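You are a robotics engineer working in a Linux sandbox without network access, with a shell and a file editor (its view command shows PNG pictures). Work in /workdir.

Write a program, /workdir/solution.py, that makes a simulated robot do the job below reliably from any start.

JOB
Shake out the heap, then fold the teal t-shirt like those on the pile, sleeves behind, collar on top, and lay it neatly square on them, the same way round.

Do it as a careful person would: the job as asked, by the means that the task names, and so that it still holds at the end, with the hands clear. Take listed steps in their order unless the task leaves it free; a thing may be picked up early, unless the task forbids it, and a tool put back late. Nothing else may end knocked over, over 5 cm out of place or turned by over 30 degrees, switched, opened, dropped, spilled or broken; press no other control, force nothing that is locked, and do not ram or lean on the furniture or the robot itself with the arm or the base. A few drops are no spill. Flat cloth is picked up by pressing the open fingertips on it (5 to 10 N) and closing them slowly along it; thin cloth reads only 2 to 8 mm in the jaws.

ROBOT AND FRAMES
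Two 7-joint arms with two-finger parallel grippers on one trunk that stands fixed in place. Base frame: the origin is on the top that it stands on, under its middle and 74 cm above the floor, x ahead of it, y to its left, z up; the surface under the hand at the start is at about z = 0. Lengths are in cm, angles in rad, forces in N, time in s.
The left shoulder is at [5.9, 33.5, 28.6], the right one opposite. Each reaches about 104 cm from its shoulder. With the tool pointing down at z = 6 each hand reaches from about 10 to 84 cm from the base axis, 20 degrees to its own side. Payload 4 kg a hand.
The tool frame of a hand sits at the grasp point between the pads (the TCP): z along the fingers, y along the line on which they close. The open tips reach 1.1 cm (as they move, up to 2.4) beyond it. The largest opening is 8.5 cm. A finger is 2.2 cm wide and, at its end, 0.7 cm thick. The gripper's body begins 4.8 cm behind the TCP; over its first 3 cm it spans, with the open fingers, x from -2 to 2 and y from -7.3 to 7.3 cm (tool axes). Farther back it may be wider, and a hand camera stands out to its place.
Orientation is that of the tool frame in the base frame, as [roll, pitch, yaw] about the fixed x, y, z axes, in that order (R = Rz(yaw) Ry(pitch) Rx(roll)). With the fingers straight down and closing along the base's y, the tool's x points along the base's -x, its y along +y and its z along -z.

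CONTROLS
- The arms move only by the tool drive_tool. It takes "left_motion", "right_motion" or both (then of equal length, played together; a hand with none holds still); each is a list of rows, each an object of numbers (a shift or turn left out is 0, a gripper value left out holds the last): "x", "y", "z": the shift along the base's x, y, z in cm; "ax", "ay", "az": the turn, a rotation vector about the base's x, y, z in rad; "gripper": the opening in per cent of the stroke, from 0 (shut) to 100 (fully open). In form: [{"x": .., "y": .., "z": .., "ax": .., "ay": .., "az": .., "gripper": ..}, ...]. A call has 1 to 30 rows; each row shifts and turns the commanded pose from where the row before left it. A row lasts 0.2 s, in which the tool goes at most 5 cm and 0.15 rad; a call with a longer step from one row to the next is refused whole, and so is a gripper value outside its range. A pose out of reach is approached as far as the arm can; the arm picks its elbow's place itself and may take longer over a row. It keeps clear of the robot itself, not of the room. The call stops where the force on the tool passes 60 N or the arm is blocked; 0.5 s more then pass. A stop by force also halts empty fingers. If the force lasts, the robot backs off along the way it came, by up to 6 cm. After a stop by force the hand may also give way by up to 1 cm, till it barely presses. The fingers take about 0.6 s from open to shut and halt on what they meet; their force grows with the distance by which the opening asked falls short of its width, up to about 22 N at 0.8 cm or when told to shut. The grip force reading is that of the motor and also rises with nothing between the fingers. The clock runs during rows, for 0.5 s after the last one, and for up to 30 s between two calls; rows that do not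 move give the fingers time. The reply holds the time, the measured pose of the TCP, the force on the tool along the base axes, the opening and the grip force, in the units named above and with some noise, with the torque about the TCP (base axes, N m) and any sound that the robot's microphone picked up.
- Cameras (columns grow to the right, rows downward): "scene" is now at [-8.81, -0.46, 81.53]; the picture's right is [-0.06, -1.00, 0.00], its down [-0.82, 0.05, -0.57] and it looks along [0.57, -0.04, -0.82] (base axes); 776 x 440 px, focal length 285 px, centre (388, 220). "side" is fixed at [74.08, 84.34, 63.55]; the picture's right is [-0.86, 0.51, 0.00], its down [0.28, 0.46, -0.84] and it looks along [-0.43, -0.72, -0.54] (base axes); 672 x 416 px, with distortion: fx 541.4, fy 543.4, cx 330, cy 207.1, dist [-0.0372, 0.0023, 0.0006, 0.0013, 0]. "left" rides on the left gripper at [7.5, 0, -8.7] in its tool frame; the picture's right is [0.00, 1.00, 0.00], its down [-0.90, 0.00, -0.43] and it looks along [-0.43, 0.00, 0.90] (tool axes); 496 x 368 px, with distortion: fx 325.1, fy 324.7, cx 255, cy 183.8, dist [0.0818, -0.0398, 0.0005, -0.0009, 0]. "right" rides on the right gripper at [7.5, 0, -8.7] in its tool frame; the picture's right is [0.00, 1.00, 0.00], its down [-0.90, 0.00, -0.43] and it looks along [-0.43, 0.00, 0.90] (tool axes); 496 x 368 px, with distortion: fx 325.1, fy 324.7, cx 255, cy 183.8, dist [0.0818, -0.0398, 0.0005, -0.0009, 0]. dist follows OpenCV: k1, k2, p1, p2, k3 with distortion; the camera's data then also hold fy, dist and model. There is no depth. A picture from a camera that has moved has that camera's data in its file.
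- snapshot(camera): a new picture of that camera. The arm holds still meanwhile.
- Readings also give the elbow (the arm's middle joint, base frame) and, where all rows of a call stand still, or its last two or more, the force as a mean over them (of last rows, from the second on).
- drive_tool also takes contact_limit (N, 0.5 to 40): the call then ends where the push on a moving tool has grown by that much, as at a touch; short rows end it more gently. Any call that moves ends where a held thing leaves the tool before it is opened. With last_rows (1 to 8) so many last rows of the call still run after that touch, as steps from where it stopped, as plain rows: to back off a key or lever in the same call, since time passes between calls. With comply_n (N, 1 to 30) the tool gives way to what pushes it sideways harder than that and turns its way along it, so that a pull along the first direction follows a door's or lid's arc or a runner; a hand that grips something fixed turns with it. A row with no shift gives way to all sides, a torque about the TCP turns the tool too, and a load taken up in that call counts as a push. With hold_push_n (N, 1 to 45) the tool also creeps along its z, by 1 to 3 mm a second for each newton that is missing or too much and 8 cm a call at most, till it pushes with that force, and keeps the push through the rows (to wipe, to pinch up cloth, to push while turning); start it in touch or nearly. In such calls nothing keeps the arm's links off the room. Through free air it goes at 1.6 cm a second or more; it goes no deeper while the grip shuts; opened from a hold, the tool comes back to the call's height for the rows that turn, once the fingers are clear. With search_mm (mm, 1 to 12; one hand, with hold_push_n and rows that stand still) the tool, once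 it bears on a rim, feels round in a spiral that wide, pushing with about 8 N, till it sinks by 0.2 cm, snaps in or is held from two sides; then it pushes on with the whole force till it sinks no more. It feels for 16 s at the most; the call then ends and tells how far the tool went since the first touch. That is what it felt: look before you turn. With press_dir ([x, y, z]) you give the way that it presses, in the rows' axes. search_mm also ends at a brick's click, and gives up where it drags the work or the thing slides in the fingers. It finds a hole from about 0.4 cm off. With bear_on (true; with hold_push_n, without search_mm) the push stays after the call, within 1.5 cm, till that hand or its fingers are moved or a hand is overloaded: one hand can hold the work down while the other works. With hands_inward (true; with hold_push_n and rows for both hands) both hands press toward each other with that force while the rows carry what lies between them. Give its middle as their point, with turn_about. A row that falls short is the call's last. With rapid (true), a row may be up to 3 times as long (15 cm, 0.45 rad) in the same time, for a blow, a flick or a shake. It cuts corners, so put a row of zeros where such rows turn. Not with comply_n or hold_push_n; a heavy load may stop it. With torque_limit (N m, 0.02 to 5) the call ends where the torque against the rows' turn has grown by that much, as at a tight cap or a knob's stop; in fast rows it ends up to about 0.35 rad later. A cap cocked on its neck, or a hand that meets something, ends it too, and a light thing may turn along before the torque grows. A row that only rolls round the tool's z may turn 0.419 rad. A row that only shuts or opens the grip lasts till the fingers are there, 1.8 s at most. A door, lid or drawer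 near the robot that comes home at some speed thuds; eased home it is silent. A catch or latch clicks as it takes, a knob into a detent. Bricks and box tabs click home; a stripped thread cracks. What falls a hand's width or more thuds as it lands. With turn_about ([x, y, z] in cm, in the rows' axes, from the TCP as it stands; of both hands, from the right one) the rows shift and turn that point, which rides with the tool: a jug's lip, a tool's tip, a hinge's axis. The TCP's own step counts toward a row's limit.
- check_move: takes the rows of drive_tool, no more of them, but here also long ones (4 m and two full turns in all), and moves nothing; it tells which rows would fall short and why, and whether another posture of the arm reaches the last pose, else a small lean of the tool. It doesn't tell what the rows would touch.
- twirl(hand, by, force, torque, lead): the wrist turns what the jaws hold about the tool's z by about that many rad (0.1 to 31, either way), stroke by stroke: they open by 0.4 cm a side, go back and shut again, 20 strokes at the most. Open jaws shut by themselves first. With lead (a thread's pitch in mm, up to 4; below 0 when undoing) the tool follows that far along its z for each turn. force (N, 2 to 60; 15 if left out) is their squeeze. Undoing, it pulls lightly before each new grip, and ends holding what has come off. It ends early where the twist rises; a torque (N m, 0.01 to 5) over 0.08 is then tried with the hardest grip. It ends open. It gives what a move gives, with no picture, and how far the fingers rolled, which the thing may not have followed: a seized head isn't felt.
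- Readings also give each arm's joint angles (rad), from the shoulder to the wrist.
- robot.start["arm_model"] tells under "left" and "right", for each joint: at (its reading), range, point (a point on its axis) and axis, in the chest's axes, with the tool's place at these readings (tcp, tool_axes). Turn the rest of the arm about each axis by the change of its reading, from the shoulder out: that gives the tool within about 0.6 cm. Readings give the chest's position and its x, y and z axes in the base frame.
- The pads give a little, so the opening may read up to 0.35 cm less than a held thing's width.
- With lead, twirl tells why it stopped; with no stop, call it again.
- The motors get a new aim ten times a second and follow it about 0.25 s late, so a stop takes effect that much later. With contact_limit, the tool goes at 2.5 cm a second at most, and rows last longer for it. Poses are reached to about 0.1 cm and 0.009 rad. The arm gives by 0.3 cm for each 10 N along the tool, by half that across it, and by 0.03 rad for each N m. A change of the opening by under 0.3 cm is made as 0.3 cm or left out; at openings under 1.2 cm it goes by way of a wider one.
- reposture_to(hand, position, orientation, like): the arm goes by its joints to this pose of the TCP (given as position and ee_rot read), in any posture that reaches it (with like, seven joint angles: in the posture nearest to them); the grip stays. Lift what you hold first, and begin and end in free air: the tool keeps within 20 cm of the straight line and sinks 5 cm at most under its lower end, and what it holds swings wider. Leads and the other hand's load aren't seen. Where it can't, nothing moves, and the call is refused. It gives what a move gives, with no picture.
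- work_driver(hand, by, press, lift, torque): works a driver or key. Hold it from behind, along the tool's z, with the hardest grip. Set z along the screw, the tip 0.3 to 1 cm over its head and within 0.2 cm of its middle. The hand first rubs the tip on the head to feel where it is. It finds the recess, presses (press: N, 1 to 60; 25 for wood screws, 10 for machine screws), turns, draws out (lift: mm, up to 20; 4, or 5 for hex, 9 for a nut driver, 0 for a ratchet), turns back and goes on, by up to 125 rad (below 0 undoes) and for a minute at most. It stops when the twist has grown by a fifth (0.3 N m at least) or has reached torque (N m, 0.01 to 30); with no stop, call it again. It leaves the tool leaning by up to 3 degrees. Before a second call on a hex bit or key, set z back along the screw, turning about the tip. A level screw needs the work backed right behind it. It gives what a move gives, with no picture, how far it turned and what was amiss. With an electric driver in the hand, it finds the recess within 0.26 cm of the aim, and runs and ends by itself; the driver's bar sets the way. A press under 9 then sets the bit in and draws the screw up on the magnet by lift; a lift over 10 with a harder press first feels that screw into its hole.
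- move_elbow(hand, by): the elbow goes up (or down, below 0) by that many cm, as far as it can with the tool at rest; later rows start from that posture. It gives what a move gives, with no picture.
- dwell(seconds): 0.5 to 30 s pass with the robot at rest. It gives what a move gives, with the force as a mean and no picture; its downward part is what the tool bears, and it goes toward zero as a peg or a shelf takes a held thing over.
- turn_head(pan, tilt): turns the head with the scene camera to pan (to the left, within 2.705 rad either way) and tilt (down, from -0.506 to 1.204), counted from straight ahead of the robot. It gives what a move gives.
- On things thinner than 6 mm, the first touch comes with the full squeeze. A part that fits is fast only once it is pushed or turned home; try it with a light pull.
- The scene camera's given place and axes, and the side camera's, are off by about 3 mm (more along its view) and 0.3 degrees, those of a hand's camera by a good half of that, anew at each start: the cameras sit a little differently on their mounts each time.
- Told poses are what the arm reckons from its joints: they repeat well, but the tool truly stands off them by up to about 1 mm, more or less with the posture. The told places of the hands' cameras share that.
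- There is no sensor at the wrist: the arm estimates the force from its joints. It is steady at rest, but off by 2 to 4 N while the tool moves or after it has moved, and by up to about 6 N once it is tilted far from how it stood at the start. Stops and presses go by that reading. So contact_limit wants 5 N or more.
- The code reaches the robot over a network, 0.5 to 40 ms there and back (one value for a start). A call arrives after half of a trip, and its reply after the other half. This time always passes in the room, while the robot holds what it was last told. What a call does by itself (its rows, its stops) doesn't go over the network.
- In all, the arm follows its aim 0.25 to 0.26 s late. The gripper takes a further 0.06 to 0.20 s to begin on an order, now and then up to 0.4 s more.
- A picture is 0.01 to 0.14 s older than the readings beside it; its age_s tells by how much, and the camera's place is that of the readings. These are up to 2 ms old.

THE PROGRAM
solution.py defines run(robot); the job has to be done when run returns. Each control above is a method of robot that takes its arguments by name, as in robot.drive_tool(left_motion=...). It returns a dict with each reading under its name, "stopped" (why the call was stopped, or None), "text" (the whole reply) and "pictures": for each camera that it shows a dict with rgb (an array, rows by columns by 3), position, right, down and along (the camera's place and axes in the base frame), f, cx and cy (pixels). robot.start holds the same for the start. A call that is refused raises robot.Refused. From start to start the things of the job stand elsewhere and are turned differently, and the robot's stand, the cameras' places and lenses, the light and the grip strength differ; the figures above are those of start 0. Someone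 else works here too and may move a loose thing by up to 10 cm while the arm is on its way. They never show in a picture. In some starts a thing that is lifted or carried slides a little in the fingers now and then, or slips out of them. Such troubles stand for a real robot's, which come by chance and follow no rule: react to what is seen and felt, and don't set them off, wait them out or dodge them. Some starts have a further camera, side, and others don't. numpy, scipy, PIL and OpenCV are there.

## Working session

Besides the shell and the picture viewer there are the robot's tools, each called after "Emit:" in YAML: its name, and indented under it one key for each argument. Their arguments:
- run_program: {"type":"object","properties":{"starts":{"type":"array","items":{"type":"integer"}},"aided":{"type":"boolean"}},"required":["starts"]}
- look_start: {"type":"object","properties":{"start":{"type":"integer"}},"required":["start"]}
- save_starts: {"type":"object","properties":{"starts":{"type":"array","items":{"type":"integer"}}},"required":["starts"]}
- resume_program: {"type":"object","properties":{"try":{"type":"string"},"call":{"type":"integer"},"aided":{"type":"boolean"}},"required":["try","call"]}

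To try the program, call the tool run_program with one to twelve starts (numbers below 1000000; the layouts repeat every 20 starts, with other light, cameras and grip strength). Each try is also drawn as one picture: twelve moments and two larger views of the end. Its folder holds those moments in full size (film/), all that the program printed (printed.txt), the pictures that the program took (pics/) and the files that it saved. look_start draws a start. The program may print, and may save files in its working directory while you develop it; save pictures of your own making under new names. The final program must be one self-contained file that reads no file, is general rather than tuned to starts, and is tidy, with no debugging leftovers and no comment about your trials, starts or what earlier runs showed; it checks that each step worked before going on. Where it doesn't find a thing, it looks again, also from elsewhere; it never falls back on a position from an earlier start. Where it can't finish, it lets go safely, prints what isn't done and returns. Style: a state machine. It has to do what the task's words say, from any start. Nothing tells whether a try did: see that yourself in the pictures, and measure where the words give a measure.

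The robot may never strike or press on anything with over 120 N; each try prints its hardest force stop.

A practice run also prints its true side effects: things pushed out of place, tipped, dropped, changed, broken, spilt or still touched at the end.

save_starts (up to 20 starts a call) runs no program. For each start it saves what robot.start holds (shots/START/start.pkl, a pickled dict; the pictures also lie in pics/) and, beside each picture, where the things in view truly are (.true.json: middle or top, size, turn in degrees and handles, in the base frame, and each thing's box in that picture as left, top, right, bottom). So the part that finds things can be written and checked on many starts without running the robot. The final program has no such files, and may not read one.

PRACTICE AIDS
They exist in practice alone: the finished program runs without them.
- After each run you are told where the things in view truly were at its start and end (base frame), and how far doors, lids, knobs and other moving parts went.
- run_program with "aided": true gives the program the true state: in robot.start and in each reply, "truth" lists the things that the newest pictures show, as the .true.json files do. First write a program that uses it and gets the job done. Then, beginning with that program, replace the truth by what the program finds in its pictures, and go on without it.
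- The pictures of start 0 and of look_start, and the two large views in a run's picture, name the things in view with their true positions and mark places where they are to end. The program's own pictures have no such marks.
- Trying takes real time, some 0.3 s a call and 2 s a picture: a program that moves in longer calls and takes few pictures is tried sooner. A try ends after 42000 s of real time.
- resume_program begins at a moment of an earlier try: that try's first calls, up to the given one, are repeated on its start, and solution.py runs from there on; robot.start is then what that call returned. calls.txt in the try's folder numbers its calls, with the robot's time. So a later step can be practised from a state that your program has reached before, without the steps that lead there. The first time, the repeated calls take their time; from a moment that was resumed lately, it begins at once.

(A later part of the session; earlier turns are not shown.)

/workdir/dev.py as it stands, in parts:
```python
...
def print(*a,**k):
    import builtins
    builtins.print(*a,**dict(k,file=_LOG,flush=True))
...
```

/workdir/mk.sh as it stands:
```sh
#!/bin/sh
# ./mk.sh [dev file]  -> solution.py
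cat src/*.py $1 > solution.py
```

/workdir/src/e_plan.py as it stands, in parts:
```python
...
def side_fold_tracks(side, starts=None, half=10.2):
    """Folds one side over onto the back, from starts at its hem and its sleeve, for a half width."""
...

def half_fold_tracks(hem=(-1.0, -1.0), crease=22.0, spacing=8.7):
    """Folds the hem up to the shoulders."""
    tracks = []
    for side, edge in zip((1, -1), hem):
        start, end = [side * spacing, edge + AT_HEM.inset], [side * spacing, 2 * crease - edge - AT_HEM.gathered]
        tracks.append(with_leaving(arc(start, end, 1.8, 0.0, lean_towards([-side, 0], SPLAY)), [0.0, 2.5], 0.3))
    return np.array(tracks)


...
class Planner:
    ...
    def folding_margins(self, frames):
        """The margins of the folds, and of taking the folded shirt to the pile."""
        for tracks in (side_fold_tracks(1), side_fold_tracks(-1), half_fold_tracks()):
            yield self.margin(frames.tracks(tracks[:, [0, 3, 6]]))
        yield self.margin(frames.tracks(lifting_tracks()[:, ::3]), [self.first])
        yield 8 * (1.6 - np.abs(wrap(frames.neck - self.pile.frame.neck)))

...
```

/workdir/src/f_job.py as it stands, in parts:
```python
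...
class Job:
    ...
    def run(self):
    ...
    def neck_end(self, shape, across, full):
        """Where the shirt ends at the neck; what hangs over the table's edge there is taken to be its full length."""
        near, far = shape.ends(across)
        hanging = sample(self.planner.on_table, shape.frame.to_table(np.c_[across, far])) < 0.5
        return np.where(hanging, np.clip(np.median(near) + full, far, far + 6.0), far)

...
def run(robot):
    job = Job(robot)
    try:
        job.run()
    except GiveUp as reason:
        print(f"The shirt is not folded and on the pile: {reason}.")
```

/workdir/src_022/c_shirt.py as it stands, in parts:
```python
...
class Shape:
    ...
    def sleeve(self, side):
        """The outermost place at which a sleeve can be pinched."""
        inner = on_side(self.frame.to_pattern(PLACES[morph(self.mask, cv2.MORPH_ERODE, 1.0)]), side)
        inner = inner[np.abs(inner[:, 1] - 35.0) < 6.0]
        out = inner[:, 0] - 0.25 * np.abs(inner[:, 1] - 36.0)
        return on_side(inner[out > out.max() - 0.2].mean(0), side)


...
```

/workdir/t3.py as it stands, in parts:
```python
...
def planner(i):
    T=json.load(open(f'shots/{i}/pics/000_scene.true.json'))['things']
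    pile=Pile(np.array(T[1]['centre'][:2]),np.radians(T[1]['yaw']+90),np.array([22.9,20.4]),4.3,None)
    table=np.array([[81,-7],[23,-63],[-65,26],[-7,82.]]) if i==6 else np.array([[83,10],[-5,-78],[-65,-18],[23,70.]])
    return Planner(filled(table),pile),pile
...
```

View /workdir/v/a.png

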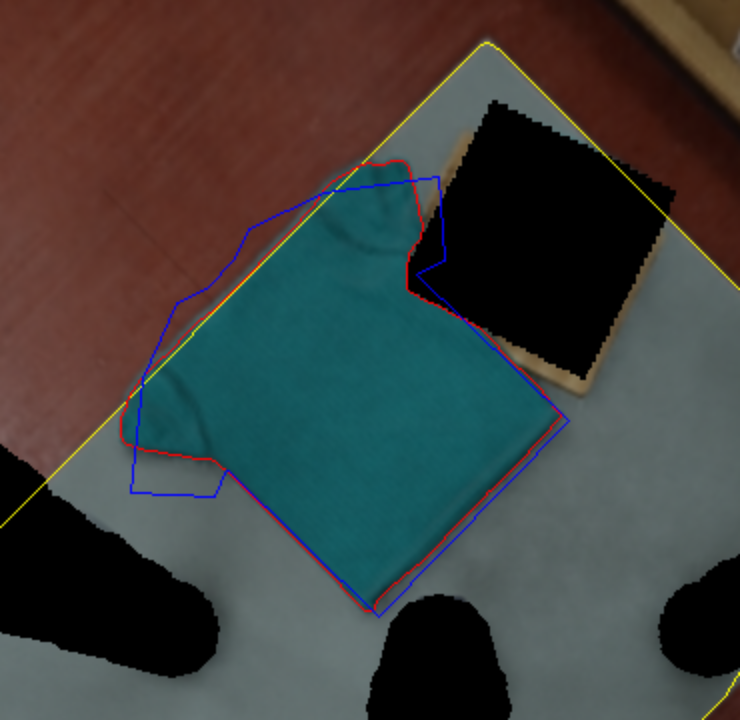

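```bash
cd /workdir && python3 - <<'E'
def rep(p,a,b):
    s=open(p).read(); assert s.count(a)==1,(s.count(a),a); open(p,'w').write(s.replace(a,b))
rep('src/f_job.py','np.c_[across, far])) < 0.5','np.c_[across, far])) < 1.0')
rep('src/f_job.py','''        job.run()
    except GiveUp''','''        job.run()
        print("The shirt lies folded on the pile.")
    except GiveUp''')
rep('src/e_plan.py','crease=22.0, spacing=8.7','crease=22.0, spacing=7.9')
rep('src/c_shirt.py','''        inner = inner[np.abs(inner[:, 1] - 35.0) < 6.0]
        out = inner[:, 0] - 0.25 * np.abs(inner[:, 1] - 36.0)
''','''        out = inner[:, 0] - 0.25 * np.abs(inner[:, 1] - 36.0) - 50.0 * (np.abs(inner[:, 1] - 35.0) > 6.0)
''')
E
cat > t35.py <<'E'
from t3 import *
np.set_printoptions(precision=1,suppress=True)
for s in (1,-1): print(side_fold_tracks(s)[:,[0,3,6,7,8],:3])
for i in (0,2,3,6,9,13,16,18):
    P,pile=planner(i); print(i,P.best_flat.middle,round(np.degrees(P.best_flat.neck)),np.array(list(P.folding_margins(P.best_flat))),P.flats[1][0].round(1))
E
python3 t35.py; ./mk.sh dev.py; FACE=1 FLAT='[39,1,130]' timeout 500 python3 mock.py 3 2 2>&1 | tail -3; grep -v "snap\|drive" runs/mock_3_2/log.txt | cut -c1-220 | tail -24
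```

```text
[[[16.4  1.5  0. ]
  [11.1  1.6  5.8]
  [ 5.8  1.7  1.3]
  [ 0.8  1.8  1.8]
  [ 0.8  1.8  7.8]]

 [[22.  35.   0. ]
  [11.8 35.2 10. ]
  [ 1.6 35.4  1.3]
  [-3.4 35.5  1.8]
  [-3.4 35.5  7.8]]]
[[[-16.4   1.5   0. ]
  [ -9.9   2.    6.8]
  [ -3.5   2.5   1.3]
  [  1.5   2.9   1.8]
  [  1.5   2.9   7.8]]

 [[-22.   35.    0. ]
  [-12.6  35.7   9.4]
  [ -3.1  36.5   1.3]
  [  1.9  36.9   1.8]
  [  1.9  36.9   7.8]]]
0 [39.  1.] 135 [ 8.5  4.6  2.   1.3 12.4] -0.8
2 [37. -1.] 135 [ 6.9  3.9  2.   1.3 11. ] -1.3
3 [37. -1.] 135 [ 7.1  3.9  2.   1.3 11.8] -1.1
6 [33. 11.] 50 [ 2.5 -2.9 -0.3 -0.2 10.8] -5.2
9 [39.  3.] 135 [ 8.2  3.9  2.   1.3 12.7] -0.7
13 [35. -5.] 135 [ 2.4  5.4  2.   1.2 11.5] -1.9
16 [35. -5.] 135 [ 1.9  5.4  2.   1.2 11.5] -2.0
18 [37. -1.] 135 [ 7.4  3.9  2.   1.3 12.7] -1.0
STATE shake
STATE inspect
  shirt area 364 long 43.1
STATE shake
STATE inspect
  shirt area 386 long 42.1
STATE shake
STATE inspect
  shirt area 392 long 45.1
STATE shake
STATE inspect
  shirt area 355 long 42.3
STATE shake
STATE inspect
  shirt area 384 long 42.3
STATE shake
STATE inspect
  shirt area 366 long 43.1
STATE shake
STATE inspect
  shirt area 397 long 45.4
STATE shake
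GIVEUP too many attempts
END survey inspect fold_first_side fold_second_side fold_half stack check_stack let_go check_stack let_go take_back inspect shake inspect shake inspect shake inspect shake inspect shake inspect shake inspect shake inspec
```

```bash
cd /workdir && grep -v "snap\|drive" runs/mock_3_2/log.txt | cut -c1-230 | sed -n 1,32p; grep -h "long" runs/019_start38/log.txt runs/022_start42/log.txt runs/022_start58/log.txt | awk '{printf "%s/%s ", $3,$5}'
```

```text
VARIANT {}
STATE survey
  1 0s clk 0.0 turn_ 0 ['pan', 'tilt'] l[47.9, 44.9, 35.1] w8.51 F[0.0, 0.0, 0.0] q3=0.5 q7=-2.7 r[37.6, 0.8, 27.8] w8.51 F[0.0, 0.0, 0.0] q3=-0.0 q7=2.3 
  pile [29.1, 39.9] collar -54.5 [24.8, 21.9] top 4.7 emblem [-3.3, -0.3]
STATE inspect
  shirt area 1701 long 55.2
  fits ['c0.09 o0.99 e0', 'c4.75 o0.79 e56'] [38.8, 1.2] 130.2
  flat? True w 33.9 hem 0.1 [44.5, 45.4, 45.3, 44.7] cr 0.0 m [7.3, 3.1, 1.0, 1.3, 12.2]
STATE fold_first_side
  shirt area 1697 long 55.2
  sides [16.9, 16.9, 17.1, 17.1, 21.8, 27.2, 21.2] [-17.0, -17.0, -17.0, -17.0, -21.8, -27.0, -21.1] ends [[-0.2, -0.3, -0.1, -0.3, -0.2], [44.4, 45.1, 43.9, 45.0, 44.5]] frame [38.9, 1.2] 129.9
  ease 11.1
STATE fold_second_side
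  shirt area 1340 long 51.5
  sides [10.9, 11.3, 11.5, 11.3, 11.4, 11.4, 11.4] [-16.8, -16.8, -16.7, -16.9, -21.5, -26.8, -21.0] ends [[-0.2, -0.1, -0.3, -0.2, -0.3], [44.0, 45.0, 43.5, 44.6, 44.3]] frame [38.8, 1.1] 130.2
  ease 3.9
STATE fold_half
  shirt area 965 long 48.1
  sides [9.5, 10.5, 10.9, 11.0, 10.9, 11.3, 11.7] [-10.0, -10.4, -10.5, -10.8, -11.1, -11.4, -11.5] ends [[0.2, -0.0, -0.3, -0.3, -0.2], [44.1, 45.0, 43.4, 44.1, 43.7]] frame [38.7, 1.0] 132.2
  ease 3.3
STATE stack
  shirt area 570 long 33.5
  sides [0.0, 0.0, 0.0, 12.7, 11.5, 11.1, 11.6] [0.0, 0.0, 0.0, -11.6, -11.3, -11.4, -11.5] ends [[19.0, 18.8, 18.9, 19.1, 18.9], [43.8, 44.6, 43.1, 44.1, 43.3]] frame [38.8, 1.2] 132.5
  stacking 1.2 fold [19.0, 18.9] end 21.5 fill 99.5 size [22.9, 25.0]
  ease 1.4
STATE check_stack
check_stack: the pile is not where it seemed to be
STATE let_go
STATE check_stack
check_stack: the pile is not where it seemed to be
STATE let_go
STATE take_back
271/22.5 344/25.5 470/33.5 515/46.1 572/46.0 684/51.7 710/52.1 528/49.5 clk/drive 1150/52.0 1381/52.1 741/54.6 1098/57.1 680/54.6 853/57.1 288/25.1 551/38.1 567/45.8 578/47.6 clk/drive 720/52.7 596/47.4 clk/drive 961/52.3 1055/51.5 546/47.6 clk/drive 1274/56.2 1617/54.5 1690/56.0 1276/52.2 975/50.8 966/49.6 512/30.7 266/22.3 443/28.9 673/50.4 clk/drive 547/55.9 482/35.1 651/52.9 1098/56.4 1469/55.2 1634/55.8 1671/56.0 1219/50.1 936/50.1 476/29.6 
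```

```bash
cd /workdir && ./mk.sh && rm -rf src_023 && cp -r src src_023 && (python3 -m pyflakes solution.py 2>&1 | head); python3 -c "import ast;ast.parse(open('solution.py').read())"; grep -n "open(\|pickle\|truth\|DEV" solution.py; awk 'length>122' solution.py | wc -l; wc -l solution.py; FACE=1 timeout 550 python3 mock.py 0 1 2>&1 | tail -4 | cut -c1-200
```

```text
python3.13: No module named pyflakes
2
1678 solution.py
The shirt lies folded on the pile.
```

```bash
cd /workdir && ls && wc -l solution.py && cat mk.sh && md5sum solution.py && ls runs | tail -5
```

```text
__pycache__
cs.py
dev.py
dry.py
exp.py
exp2.py
fl.py
fs.py
gw.py
hg.py
hs.py
kin.py
lg.py
lib.py
log.txt
m1.err
m2.err
mk.sh
mock.py
mock0.py
pics
pk.py
q3.py
rl.py
runs
setvar.py
sh.py
shots
snag.py
solution.py
src
src_008
src_010
src_013
src_015
src_017
src_022
src_023
start0
sv.py
t1.py
t10.py
t11.py
t12.py
t13.py
t14.py
t15.py
t16.py
t17.py
t18.py
t19.py
t2.py
t20.py
t21.py
t22.py
t23.py
t24.py
t25.py
t26.py
t27.py
t28.py
t29.py
t3.py
t30.py
t31.py
t32.py
t33.py
t34.py
t35.py
t4.py
t5.py
t6.py
t7.py
t8.py
t9.py
v
vis.py
vs.py
vw.py
1678 solution.py
#!/bin/sh
# ./mk.sh [dev file]  -> solution.py
cat src/*.py $1 > solution.py
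7870dea733274aab130760b74a5e47fe  solution.py
mock_4_3
mock_5_1
mock_6_1
mock_7_3
mock_8_2
```

```bash
cd /workdir && ls runs | grep -v mock | tail -15 && ./mk.sh && md5sum solution.py && diff -rq src src_023; grep -nE "open\(|pickle|truth|imwrite|np\.load|np\.save" solution.py | head
```

```text
019_start39
020_start25
021_start25
022_start42
022_start43
022_start44
022_start45
022_start46
022_start48
022_start54
022_start55
022_start56
022_start57
022_start58
022_start59
7870dea733274aab130760b74a5e47fe  solution.py
```

```bash
cd /workdir && cat src/f_job.py
```

```text
# ---------------------------------------------------------------- the job

HEAD = dict(pan=0.0, tilt=1.0)
MOST_STEPS, MOST_SHAKES, MOST_SECONDS = 100, 10, 800.0
FULL_STRETCH = 47.0          # a shirt drawn out this far lies between two opposite corners
HEAP_AREA = 450.0            # a shirt this small is heaped so high that only its near rim is seen in its true place
DOWN, UNKNOWN, UP = 1, 0, -1         # how the shirt's front lies
SHOW = np.array([44.0, 0.0])         # where the head camera sees the hanging shirt
ROUNDING = np.array([1.4, 0.9])      # by so much the creases lie farther apart than the edges that are seen


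class GiveUp(Exception):
    """The job cannot be finished."""


class Pile:
    """The folded shirts on their board, as measured from above."""

    def __init__(self, middle, collar, size, top, emblem):
        self.middle, self.collar, self.size, self.top, self.emblem = middle, collar, size, top, emblem
        self.frame = Frame(middle + (size[0] / 2 - MIDDLE[1]) * direction(collar), collar + np.pi)

    def footprint(self, margin):
        corners = np.array([[1, 1], [1, -1], [-1, -1], [-1, 1]]) * (self.size / 2 + margin)
        return self.middle + turned(corners, self.collar)

    def body(self):
        return np.r_[at_height(self.footprint(1.0), 0.0), at_height(self.footprint(0.8), self.top)]

    def emblem_patch(self):
        return at_height(self.emblem + 6.0 * direction(np.arange(8) * np.pi / 4), self.top)

    def matches(self, other):
        """Whether another pile has this one's edges, and its emblem about where this one has it."""
        sticking_out = np.abs(turned(other.footprint(0.0) - self.middle, -self.collar)) - self.size / 2
        return sticking_out.max() < 3.0 and length(other.emblem - self.emblem) < 5.6


def emblem_near(view, place, radius):
    """The middle of the whole yellow emblem nearest to a place, or None."""
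    found = []
    for part in blobs(morph(view.yellow, cv2.MORPH_CLOSE, 0.25), 18):
        ring = morph(part, cv2.MORPH_DILATE, 1.75) & ~morph(part, cv2.MORPH_DILATE, 1.0)
        middle = PLACES[part].mean(0)
        if view.teal[ring].mean() > 0.6 and view.seen[ring].all() and length(middle - place) < radius:
            found.append(middle)
    return min(found, key=lambda middle: length(middle - place), default=None)


def cloth_in(view, least_area=60):
    cloth = morph(view.teal, cv2.MORPH_OPEN, 0.25)
    cloth |= view.yellow & morph(cloth, cv2.MORPH_CLOSE, 2.5)
    return blobs(morph(cloth, cv2.MORPH_CLOSE, 0.5), least_area)


class Job:
    """A state machine: each state is a method that returns the next one."""

    def __init__(self, robot):
        self.robot, self.arms, self.matcher = robot, Arms(robot), Matcher()
        self.table = self.pile = self.planner = None
        self.shirt = self.view = self.frame = self.plan = None
        self.grips = []              # where the shirt was last let go
        self.misses = []             # where pinches have missed it since
        self.face = UNKNOWN
        self.history = []            # the states so far
        self.hold = None             # the hold by which it was laid as it lies
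        self.resume = None           # the state that follows a setback

    def run(self):
        state = self.survey
        while state is not None:
            if state != self.let_go:
                opening = state in (self.shake, self.stretch, self.spread, self.smooth, self.loosen)
                late = opening and self.arms.reading["clock"] > MOST_SECONDS
                if late or len(self.history) >= MOST_STEPS or self.history.count("shake") > MOST_SHAKES:
                    raise GiveUp("too many attempts")
                self.resume = self.inspect if self.planner else self.survey
            self.history.append(state.__name__)
            try:
                state = state()
            except (Setback, self.robot.Refused) as setback:
                print(f"{self.history[-1]}: {setback}")
                state = self.let_go
            if self.history[-4:] == ["let_go"] * 4:
                raise GiveUp("the arms cannot be freed")

    # ---- looking

    def survey(self):
        """Finds the table and the pile, and plans the use of the table."""
        tries = self.history.count("survey")
        if tries > 4:
            raise GiveUp("the pile is not to be found")
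        self.robot.turn_head(**HEAD)
        self.arms.park()
        view = View([self.arms.picture("scene")] + (self.look_around() if tries > 1 else []), 0.0)
        self.table = find_table(view)
        if self.table is None:
            raise Setback("the table is not in view")
        wood = is_wood(view.colour) & view.seen & self.table & morph(view.teal, cv2.MORPH_DILATE, 4.0)
        parts = [part for part in cloth_in(view) if (part & self.table).any()]
        if not parts:
            raise Setback("no shirt is in view")
        parts.sort(key=lambda part: -area(wood & ~part & morph(part, cv2.MORPH_DILATE, 4.0)))
        self.pile = self.measure_pile(0.95 * PLACES[parts[(tries > 2) % len(parts)]].mean(0))
        self.planner = Planner(self.table, self.pile)
        return self.inspect

    def look_around(self):
        """Pictures from both hands, and from the head turned to either side."""
        pictures = [self.arms.picture(hand) for hand in HANDS]
        for pan in (0.7, -0.7):
            self.robot.turn_head(pan=pan, tilt=HEAD["tilt"])
            pictures.append(self.arms.picture("scene"))
        self.robot.turn_head(**HEAD)
        return pictures

    def measure_pile(self, place):
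        """Measures the pile from two places above it."""
        hand, picture = self.arms.overhead(place + 16.0 * direction(np.arange(8) * np.pi / 4), heights=[50])
        here, other = self.arms.pose[hand], HANDS[hand == "left"]
        turns = np.array([-2.4, -1.6, 1.6, 2.4, np.pi])
        ways = direction(here[3] + turns)
        beside = here + poses(13.0 * ways, 0.0, 0.0, lean_towards(-ways, 0.15))
        margins = ease({hand: beside[:, None], other: PARKED[other][None, None]})
        self.arms.move(leg({hand: beside[np.argmax(np.minimum(margins, 5.0) - np.abs(turns))]}, FAST))
        pictures, sights = [self.arms.picture(hand), picture], []
        for picture in pictures:
            emblem = emblem_near(View([picture], 0.0), place, 25.0)
            if emblem is None:
                raise Setback("the pile is not where it seemed to be")
            sights.append((emblem, (picture["position"][:2] - emblem) / picture["position"][2]))
        apart, closing = sights[0][0] - sights[1][0], sights[1][1] - sights[0][1]
        top = float(apart @ closing / (closing @ closing))
        emblem = sights[1][0] + top * sights[1][1]
        view = View(pictures[1:], top - 0.6)
        part = next((part for part in cloth_in(view, 300) if sample(part, emblem)), None)
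        if part is None or not 1.0 < top < 15.0:
            raise Setback("the pile cannot be measured")
        middle, angle, size = rectangle(filled(hull(outline(part))))
        quarter = max(range(4), key=lambda k: direction(angle + k * np.pi / 2) @ (middle - emblem))
        return Pile(middle, angle + quarter * np.pi / 2, size[::-1] if quarter % 2 else size, top, emblem)

    def watch_pile(self, tolerance):
        """Parks the hands, and measures the pile anew where its emblem has moved by the tolerance.

        Where the shirt touches the pile and spoils its outline, the emblem alone tells where it is."""
        self.arms.park()
        for camera in (HANDS[int(self.pile.middle[1] < 0)], "scene"):
            emblem = emblem_near(View([self.arms.picture(camera)], self.pile.top), self.pile.emblem, 12.0)
            if emblem is not None:
                break
        if emblem is not None and length(emblem - self.pile.emblem) > tolerance:
            old, new = self.pile, self.measure_pile(self.pile.middle + emblem - self.pile.emblem)
            if np.abs(new.size - old.size).max() > 1.2:
                new = Pile(old.middle + new.emblem - old.emblem, old.collar, old.size, new.top, new.emblem)
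            if abs(new.top - old.top) < 1.2:
                self.pile, self.planner = new, Planner(self.table, new)
            self.arms.park()

    def see_shirt(self, pictures, height):
        self.view = View([without(picture, self.pile.body()) for picture in pictures], height)
        near = morph(self.table, cv2.MORPH_DILATE, 2.0)
        parts = [part for part in cloth_in(self.view) if area(part & near) > 0.5 * area(part)]
        self.shirt = parts[0] if parts else None
        return self.shirt is not None

    def look_down(self, part, level, heights, edge=None):
        """The shirt's shape, seen from straight above; it should lie on a part of the pattern."""
        for _ in range(3):
            expected = self.frame.to_table(part)
            if not self.see_shirt([self.arms.overhead(dotted(expected))[1]], level):
                raise Setback("the shirt is not where it was left")
            shift = PLACES[self.shirt].mean(0) - PLACES[filled(expected)].mean(0)
            if length(shift) < 3.5:
                break
            self.frame = Frame(self.frame.middle + shift, self.frame.neck)
        shape = Shape(self.shirt, self.frame, heights, edge)
        self.frame = shape.frame
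        return shape

    def inspect(self):
        """Looks at the shirt on the table and chooses how to open it further."""
        self.watch_pile(1.5)
        picture = self.arms.picture("scene")
        if not (self.see_shirt([picture], 0.6) or self.see_shirt([picture] + self.look_around(), 0.6)):
            raise GiveUp("the shirt is not on the table")
        if self.grips and area(self.shirt) > 0.45 * cv2.contourArea(PATTERN.astype(np.float32)):
            flat = self.matcher.fit(self.shirt, self.view.seen, True)[0]
            printed = area(self.view.yellow & morph(self.shirt, cv2.MORPH_ERODE, 2.0)) > 10
            if flat.overlap > 0.84:
                self.face = UP if printed else DOWN if self.face == UNKNOWN else self.face
                shape = Shape(self.shirt, flat.frame, TORSO)
                if self.face == DOWN and self.lies_flat(shape):
                    self.frame = shape.frame
                    return self.fold_first_side
            fit = flat if flat.overlap > 0.86 else self.matcher.fit(self.shirt, self.view.seen, False)[0]
            ways = [(BY_HEM, 3.5, self.smooth), (BY_SHOULDERS, 4.0, self.loosen), (BY_HEM, 7.0, self.smooth)]
            ways.insert(0 if printed or self.face == UP else 2, (BY_SIDE, 10.0, self.spread))
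            for hold, tolerance, state in ways:
                self.plan = hold is not self.hold and self.plan_hang(fit, hold, tolerance)
                if self.plan:
                    return state
        if len(self.grips) == 1 and len(self.misses) < 3 and longest_way(self.shirt)[1] > FULL_STRETCH:
            return self.stretch
        return self.shake

    def corner(self, fit, point):
        """A corner of the pattern as the outline shows it, or None; a cuff may have slid into its sleeve."""
        rim = outline(self.shirt)
        if point[1] == SEAM[1]:
            return rim[length(rim - fit.locate(point, point)[0]).argmin()]
        outward = on_side(unit([1.0, 0.1] if point[1] else [1.0, -1.0]), np.sign(point[0]))
        for back in (0.0, 4.0) if point[1] else (0.0,):
            corner = corner_near(rim, *fit.locate(point - back * outward, outward), 6.5)
            if corner is not None:
                return corner
        return None

    def neck_end(self, shape, across, full):
        """Where the shirt ends at the neck; what hangs over the table's edge there is taken to be its full length."""
        near, far = shape.ends(across)
        hanging = sample(self.planner.on_table, shape.frame.to_table(np.c_[across, far])) < 1.0
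        return np.where(hanging, np.clip(np.median(near) + full, far, far + 6.0), far)

    def lies_flat(self, shape):
        """Whether the shirt lies smooth, at its full size, with both sleeves out and where the hands can fold it.

        Faults that the folds will hide are allowed where more hanging has not removed them."""
        leeway = np.clip(self.history.count("smooth") - 1, 0, 3)
        hem, shoulders = shape.ends([-13, -7, 0, 7, 13])[0], self.neck_end(shape, [-9, -7, 7, 9], 45.5)
        lengths, panel = shoulders - np.median(hem), filled(shape.frame.to_table(PANEL)) & self.shirt
        least_margin = min(min(self.planner.folding_margins(self.planner.best_flat)) - 1.0, -1.0)
        return (shape.widths().min() > 31.5 - 0.4 * leeway and np.ptp(hem) < 2.8 + 0.4 * leeway
                and lengths.mean() > 44.0 - leeway and lengths.min() > 42.5 - leeway
                and min(side * shape.sleeve(side)[0] for side in (1, -1)) > 18.0
                and creased(self.view, panel) < 0.03 + 0.004 * leeway
                and abs(wrap(shape.frame.neck - self.planner.best_flat.neck)) < 0.6 + 0.4 * leeway
                and min(self.planner.folding_margins(shape.frame)) > least_margin - 0.5 * leeway)

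    def plan_hang(self, fit, hold, tolerance):
        """The best paths by which to hang the shirt up and the hand at the hold's first corner, or None.

        The corners must lie bare, clear of the pile and within a tolerance of where the pattern has them."""
        options = []
        for side in (1, -1) if fit.overlap > 0.82 else ():
            grips, doubt, line = [], 0.0, hold.axes(side)[1]
            for point, inset in zip(on_side(hold.corners, side), on_side(hold.insets, side)):
                corner, (place, (along, inset)) = self.corner(fit, point), fit.locate(point, [line, inset])
                bare = fit.cover(point) < -2.5 or abs(fit.beyond_fold(point)) < 3.5
                if corner is None or not bare or length(place - corner) > tolerance or self.missed_at(corner) > 2:
                    break
                grip = corner + inset + unit(inset) * self.missed_at(corner)
                if sample(self.planner.off_pile, grip) > 1.0:
                    grips.append(poses(grip, 0.0, heading_of(along)))
                    doubt += length(place - corner)
            if len(grips) < 2:
                continue
            for margin, paths, first in self.ways_to_hang(grips, hold.span - 5.0, hold.depth + 7.0):
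                lays = {face: self.planner.flat_lay(hold, at(paths, -1), first, side * face)[0] for face in (DOWN, UP)}
                worth = np.mean([max(lays[face], lays[-face] - 3.0) for face in ([self.face] if self.face else lays)])
                options.append((min(margin, 1.0) + worth - 0.3 * doubt, paths, first))
        return max(options, key=lambda option: option[0])[1:] if options else None

    def ways_to_hang(self, grips, span, height):
        """Paths from two pinches to the shirt hanging across in front of the robot, for either hand first."""
        grips = np.array(grips)
        line = grips[1, :2] - grips[0, :2]
        span = min(span, length(line) + 4.0)
        for first in HANDS:
            goal = np.pi / 2 * (-1 if first == "left" else 1)
            turn = wrap(goal - heading_of(line))
            hanging = poses(SHOW + np.outer([-0.5, 0.5], span * direction(goal)), height,
                            grips[:, 3] + wrap(heading_of(line) - grips[:, 3]) + turn)
            tracks = carried(grips, hanging, [0.0, 0.0, 0.5, 1.0])
            tracks[..., 2] = [0.0, 6.0, 0.6 * height, height]
            for margin, paths in each_way(tracks, first):
                margin = min(margin, 10 * (2.0 - abs(turn)))
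                if margin > -2.0:
                    yield margin, self.arms.unwound(paths), first

    # ---- pinching

    def missed_at(self, place):
        return sum(length(place - miss) < 6.0 for miss in self.misses)

    def pinch(self, goals, pinch, retry=None):
        """Pinches the shirt if it still lies as it was seen; after a miss the state retry may try twice more."""
        otherwise = self.resume
        if retry and self.history[-5::2] != [retry.__name__] * 3:
            self.resume = retry
        self.arms.approach(goals, pinch)
        now = View([without(self.arms.picture("scene"), self.pile.body())], 0.6)
        bare = morph(self.view.seen & ~self.view.teal & ~self.shirt, cv2.MORPH_ERODE, 2.5)
        if area(morph(now.teal & bare & self.table & (self.planner.off_pile > 8), cv2.MORPH_OPEN, 0.5)) > 25:
            raise Setback("the shirt has been moved")
        self.arms.pinch(goals, pinch)
        self.misses += [goal[:2] for hand, goal in goals.items() if not self.arms.holds(hand)]
        self.arms.check_hold(goals)
        self.misses, self.hold, self.resume = [], None, otherwise

    # ---- opening the shirt

    def shake(self):
        """Takes the shirt by one end, shakes it and draws it out over the table."""
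        way, _ = longest_way(self.shirt)
        ways = [way, -way, *direction(np.arange(12) * np.pi / 6)]
        middle, options = PLACES[self.shirt].mean(0), []
        for tip, outward in (tip_of(self.shirt, way) for way in ways):
            missed = self.missed_at(tip)
            worth = min(length(tip - grip) for grip in self.grips or [middle]) - 3.0 * missed ** 2
            if area(self.shirt) < HEAP_AREA:
                worth -= 0.3 * length(tip)
            for (hand, other), flip in itertools.product((HANDS, HANDS[::-1]), (0.0, np.pi)):
                grip = poses(tip - (AT_TIP.inset + 1.2 * missed) * outward, 0.0, heading_of(outward) + flip)
                grip[3] = azimuth(hand, grip) + wrap(grip[3] - azimuth(hand, grip))
                margin = min(ease({hand: grip[None], other: PARKED[other][None]}),
                             sample(self.planner.room, grip[:2]) + 2.0)
                options.append((worth + 5 * min(margin - 1.0, 0.0) + 0.05 * margin, hand, grip))
        _, hand, grip = max(options, key=lambda option: option[0])
        self.pinch({hand: grip}, AT_TIP)
        self.draw_out(hand)
        return self.inspect

    def draw_out(self, hand):
        """Shakes the shirt that one hand holds and draws it out over the table."""
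        path, here = self.planner.lane(hand), self.arms.pose[hand]
        self.face = UNKNOWN
        high = {hand: reaching(hand, poses(0.5 * (path[0, :2] + path[2, :2]), 66.0, path[1, 3]))}
        self.arms.move(leg({hand: in_reach(hand, shifted(here, z=max(18.0 - here[2], 0.0)))}, FAST),
                       leg(high, FAST), *shaking(high, 2, 10.0), leg({hand: path[0]}, FAST))
        self.arms.check_hold([hand])
        self.arms.follow({hand: path}, [7.0] * 4, 70)
        self.grips = [path[-3, :2]]

    def hang(self, paths, pinch, widest, strokes):
        """Pinches the shirt with both hands, lifts it, pulls it just taut and shakes it."""
        def apart(by):
            line = unit(self.arms.pose["left"][:2] - self.arms.pose["right"][:2])
            return {hand: shifted(self.arms.pose[hand], sign * by / 2 * line) for hand, sign in zip(HANDS, (1, -1))}

        self.pinch(at(paths, 0), pinch)
        self.face = UNKNOWN
        self.arms.move(leg(at(paths, 1)), leg(at(paths, 2), FAST), leg(at(paths, 3), FAST))
        self.arms.check_hold(HANDS)
        span = length(self.arms.pose["left"][:2] - self.arms.pose["right"][:2])
        taut = self.arms.move(leg(apart(max(widest - span, 1.0)), 0.5), contact_limit=6.0)
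        self.arms.check_hold(HANDS)
        eased = apart(-2.0 if taut else 0.0)
        self.arms.move(leg(eased), *shaking(eased, strokes, 7.0), leg(rows=1))
        self.arms.check_hold(HANDS)

    def lay(self, paths):
        """Carries the hanging shirt to the start of the paths and lays it along them."""
        way = carried(*(np.array([pair[hand] for hand in HANDS]) for pair in (self.arms.pose, at(paths, 0))), [0.5, 1])
        self.arms.move(*[leg(dict(zip(HANDS, way[:, i]))) for i in (0, 1)], leg(rows=1))
        self.arms.follow(paths, [BRISK, BRISK, BRISK, STEADY], 45)
        self.grips = [path[-3, :2] for path in paths.values()]

    def stretch(self):
        """Lifts the drawn-out shirt by both ends and lays it down, which leaves it folded just once."""
        way, _ = longest_way(self.shirt)
        grips = []
        for sign in (-1, 1):
            tip, outward = tip_of(self.shirt, sign * way)
            grips.append(poses(tip - (AT_END.inset + self.missed_at(tip)) * outward, 0.0, heading_of(sign * outward)))
        chord = length(grips[1][:2] - grips[0][:2])
        options = [(min(margin, 1.0) + self.planner.sheet_lay(at(paths, -1))[0], paths)
                   for margin, paths, _ in self.ways_to_hang(grips, chord - 2.0, 44.0)]
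        if not options:
            return self.shake
        self.hang(max(options, key=lambda option: option[0])[1], AT_END, 54.0, 1)
        self.lay(self.planner.sheet_lay(self.arms.pose)[1])
        return self.inspect

    def hang_and_lay(self, hold):
        """Hangs the shirt up open, looks for its print and lays it flat, face down if the arms can."""
        paths, first = self.plan
        self.hang(paths, AT_CORNER, hold.widest, hold.strokes)
        start, end = self.arms.pose[first], self.arms.pose[HANDS[first == "left"]]
        line = unit(end[:2] - start[:2])
        along, depth = np.meshgrid(np.arange(4, length(end[:2] - start[:2]), CELL), np.arange(5, 40, CELL))
        picture = without(self.arms.picture("scene"), self.pile.emblem_patch())
        colour, seen = resample(picture, at_height(start[:2] + along[..., None] * line, start[2] - depth))
        near_side = left_of(line) * np.sign(-left_of(line) @ start[:2])
        shows_print = area(is_yellow(colour) & seen & morph(is_teal(colour), cv2.MORPH_CLOSE, 3.0)) > 1.0
        side = hold.side_for(line, near_side if shows_print else -near_side)
        down, up = (self.planner.flat_lay(hold, self.arms.pose, first, s) for s in (side, -side))
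        face = DOWN if down[0] > min(up[0] - 2.0, -3.5) else UP
        self.lay(down[1] if face == DOWN else up[1])
        self.face, self.hold = face, hold
        return self.inspect

    def spread(self):
        """Opens the shirt by the hem and the cuff of one side, which lets either face be laid down."""
        return self.hang_and_lay(BY_SIDE)

    def loosen(self):
        """Hangs the shirt by its shoulders, so that a turned-over hem falls open."""
        return self.hang_and_lay(BY_SHOULDERS)

    def smooth(self):
        """Hangs the shirt by its hem and lays it down smooth."""
        return self.hang_and_lay(BY_HEM)

    # ---- folding

    def fold(self, tracks, pinch, retry):
        """Runs a fold in the way that is easiest for the arms, and lets go."""
        ways = [both_hands(self.frame.tracks(tracks), first) for first in HANDS]
        paths = self.arms.unwound(max(ways, key=lambda way: way[0])[1])
        self.pinch(at(paths, 0), pinch, retry)
        self.arms.follow(paths, [BRISK] * 5 + [STEADY], 38)

    def fold_side(self, shape, side, retry):
        """Folds a side over to the width of the pile."""
        corner = corner_near(self.frame.to_pattern(outline(self.shirt)), on_side(HEM, side), unit([side, -1.0]), 7.0)
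        if corner is None:
            raise Setback("a corner of the hem is not flat")
        starts = np.array([corner + [-side * AT_SIDE.inset, 1.5], shape.sleeve(side)])
        starts[:, 0] -= side * 0.7 * np.array([self.missed_at(place) for place in self.frame.to_table(starts)])
        self.fold(side_fold_tracks(side, starts, self.pile.size[1] / 2), AT_SIDE, retry)

    def fold_first_side(self):
        """Folds one side with its sleeve onto the back."""
        shape = self.look_down(PATTERN, 0.4, TORSO)
        self.fold_side(shape, 1, self.fold_first_side)
        return self.fold_second_side

    def fold_second_side(self):
        """Folds the other side, so that the shirt gets the width of those on the pile."""
        half = (self.pile.size[1] + ROUNDING[1]) / 2
        shape = self.look_down(np.minimum(PATTERN, [half + 1.0, 99]), 0.5, BODY, half)
        folded, flat = shape.sides()
        if np.abs(folded - half).max() > 2.5 or abs(flat[:len(TORSO)].mean() + HEM[0]) > 3.0:
            raise Setback("the first side is not folded straight")
        self.fold_side(shape, -1, self.fold_second_side)
        return self.fold_half

    def fold_half(self):
        """Folds the hem up to the shoulders."""
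        shape = self.look_down(np.clip(PATTERN, [-12, -9], [12, 99]), 0.6, BODY)
        widths = shape.widths()
        if np.abs(widths - self.pile.size[1]).max() > 4.0:
            raise Setback("the sides are not folded straight")
        spacing = widths[:3].mean() / 2 - 1.8
        crease = self.neck_end(shape, [-7, -6, 6, 7], 46.9).mean() - self.pile.size[0] - ROUNDING[0] - 0.6
        hem = shape.ends([spacing, -spacing])[0] + 0.5 * bool(self.misses)
        self.fold(half_fold_tracks(hem, crease, spacing), AT_HEM, self.fold_half)
        return self.stack

    def stack(self):
        """Takes the folded shirt by its fold and lays it on the pile, which turns its front up."""
        self.watch_pile(0.7)
        shape = self.look_down(np.array([[-13, 19.0], [13, 19], [13, 48], [-13, 48]]), 1.0, BODY[BODY > 25])
        low, high = np.percentile(shape.points, [0.5, 99.5], axis=0)
        wanted = self.pile.size + ROUNDING
        size = [max(high[1], self.neck_end(shape, [-8, 8], wanted[0]).mean()) - low[1], high[0] - low[0]]
        if np.abs(size - wanted).max() > 2.4 or area(self.shirt) < 0.84 * np.prod(high - low):
            raise Setback("the shirt is not folded square")
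        end = (size[0] + self.pile.size[0]) / 2 - AT_FOLD.gathered + 0.8
        fold = shape.ends([GRIP_SPACING, -GRIP_SPACING])[0]
        paths = self.arms.unwound(self.planner.stacking(self.frame, fold, end)[1])
        self.pinch(at(paths, 0), AT_FOLD, self.stack)
        self.arms.move(*[leg(at(paths, i), STEADY) for i in range(1, 4)])
        self.arms.check_hold(HANDS)
        self.resume = self.check_stack
        self.arms.move(*[leg(at(paths, i), STEADY) for i in range(4, 8)])
        self.arms.check_hold(HANDS)
        self.arms.follow(paths, [STEADY] * 4, 40)
        return self.check_stack

    def check_stack(self):
        """Ends the job if the shirt lies square on the pile."""
        self.resume = self.take_back if self.history[-3] == "check_stack" else self.check_stack
        now = self.measure_pile(self.pile.middle)
        if now.top < self.pile.top + 0.7:
            return self.inspect
        if not self.pile.matches(now):
            raise Setback("the shirt does not lie square on the pile")
        self.arms.park()
        return None

    def take_back(self):
        """Lifts the shirt straight off the pile and draws it out over the table."""
        hand = HANDS[int(self.pile.middle[1] < 0)]
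        grip = poses(self.pile.middle, self.pile.top + 1.0)
        grip[3] = azimuth(hand, grip)
        self.arms.approach({hand: grip}, ON_PILE)
        self.arms.pinch([hand], ON_PILE)
        self.arms.check_hold([hand])
        self.arms.move(leg({hand: reaching(hand, shifted(grip, z=45.0))}))
        self.draw_out(hand)
        return self.inspect

    # ---- after a setback

    def let_go(self):
        """Puts down whatever is still held and clears the hands."""
        self.arms.settle(HANDS)
        lifted = [hand for hand in HANDS if self.arms.holds(hand) and self.arms.pose[hand][2] > 8.0]
        try:
            if lifted and self.history[-2] != "let_go":
                other = HANDS[lifted[0] == "left"]
                self.arms.release([other])
                self.arms.travel({other: PARKED[other]})
                self.draw_out(lifted[0])
        finally:
            self.arms.release(HANDS)
        return self.resume


def run(robot):
    job = Job(robot)
    try:
        job.run()
        print("The shirt lies folded on the pile.")
    except GiveUp as reason:
        print(f"The shirt is not folded and on the pile: {reason}.")
```

```bash
cd /workdir && cp solution.py solution_E.py.txt
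```

```text
(no output)
```

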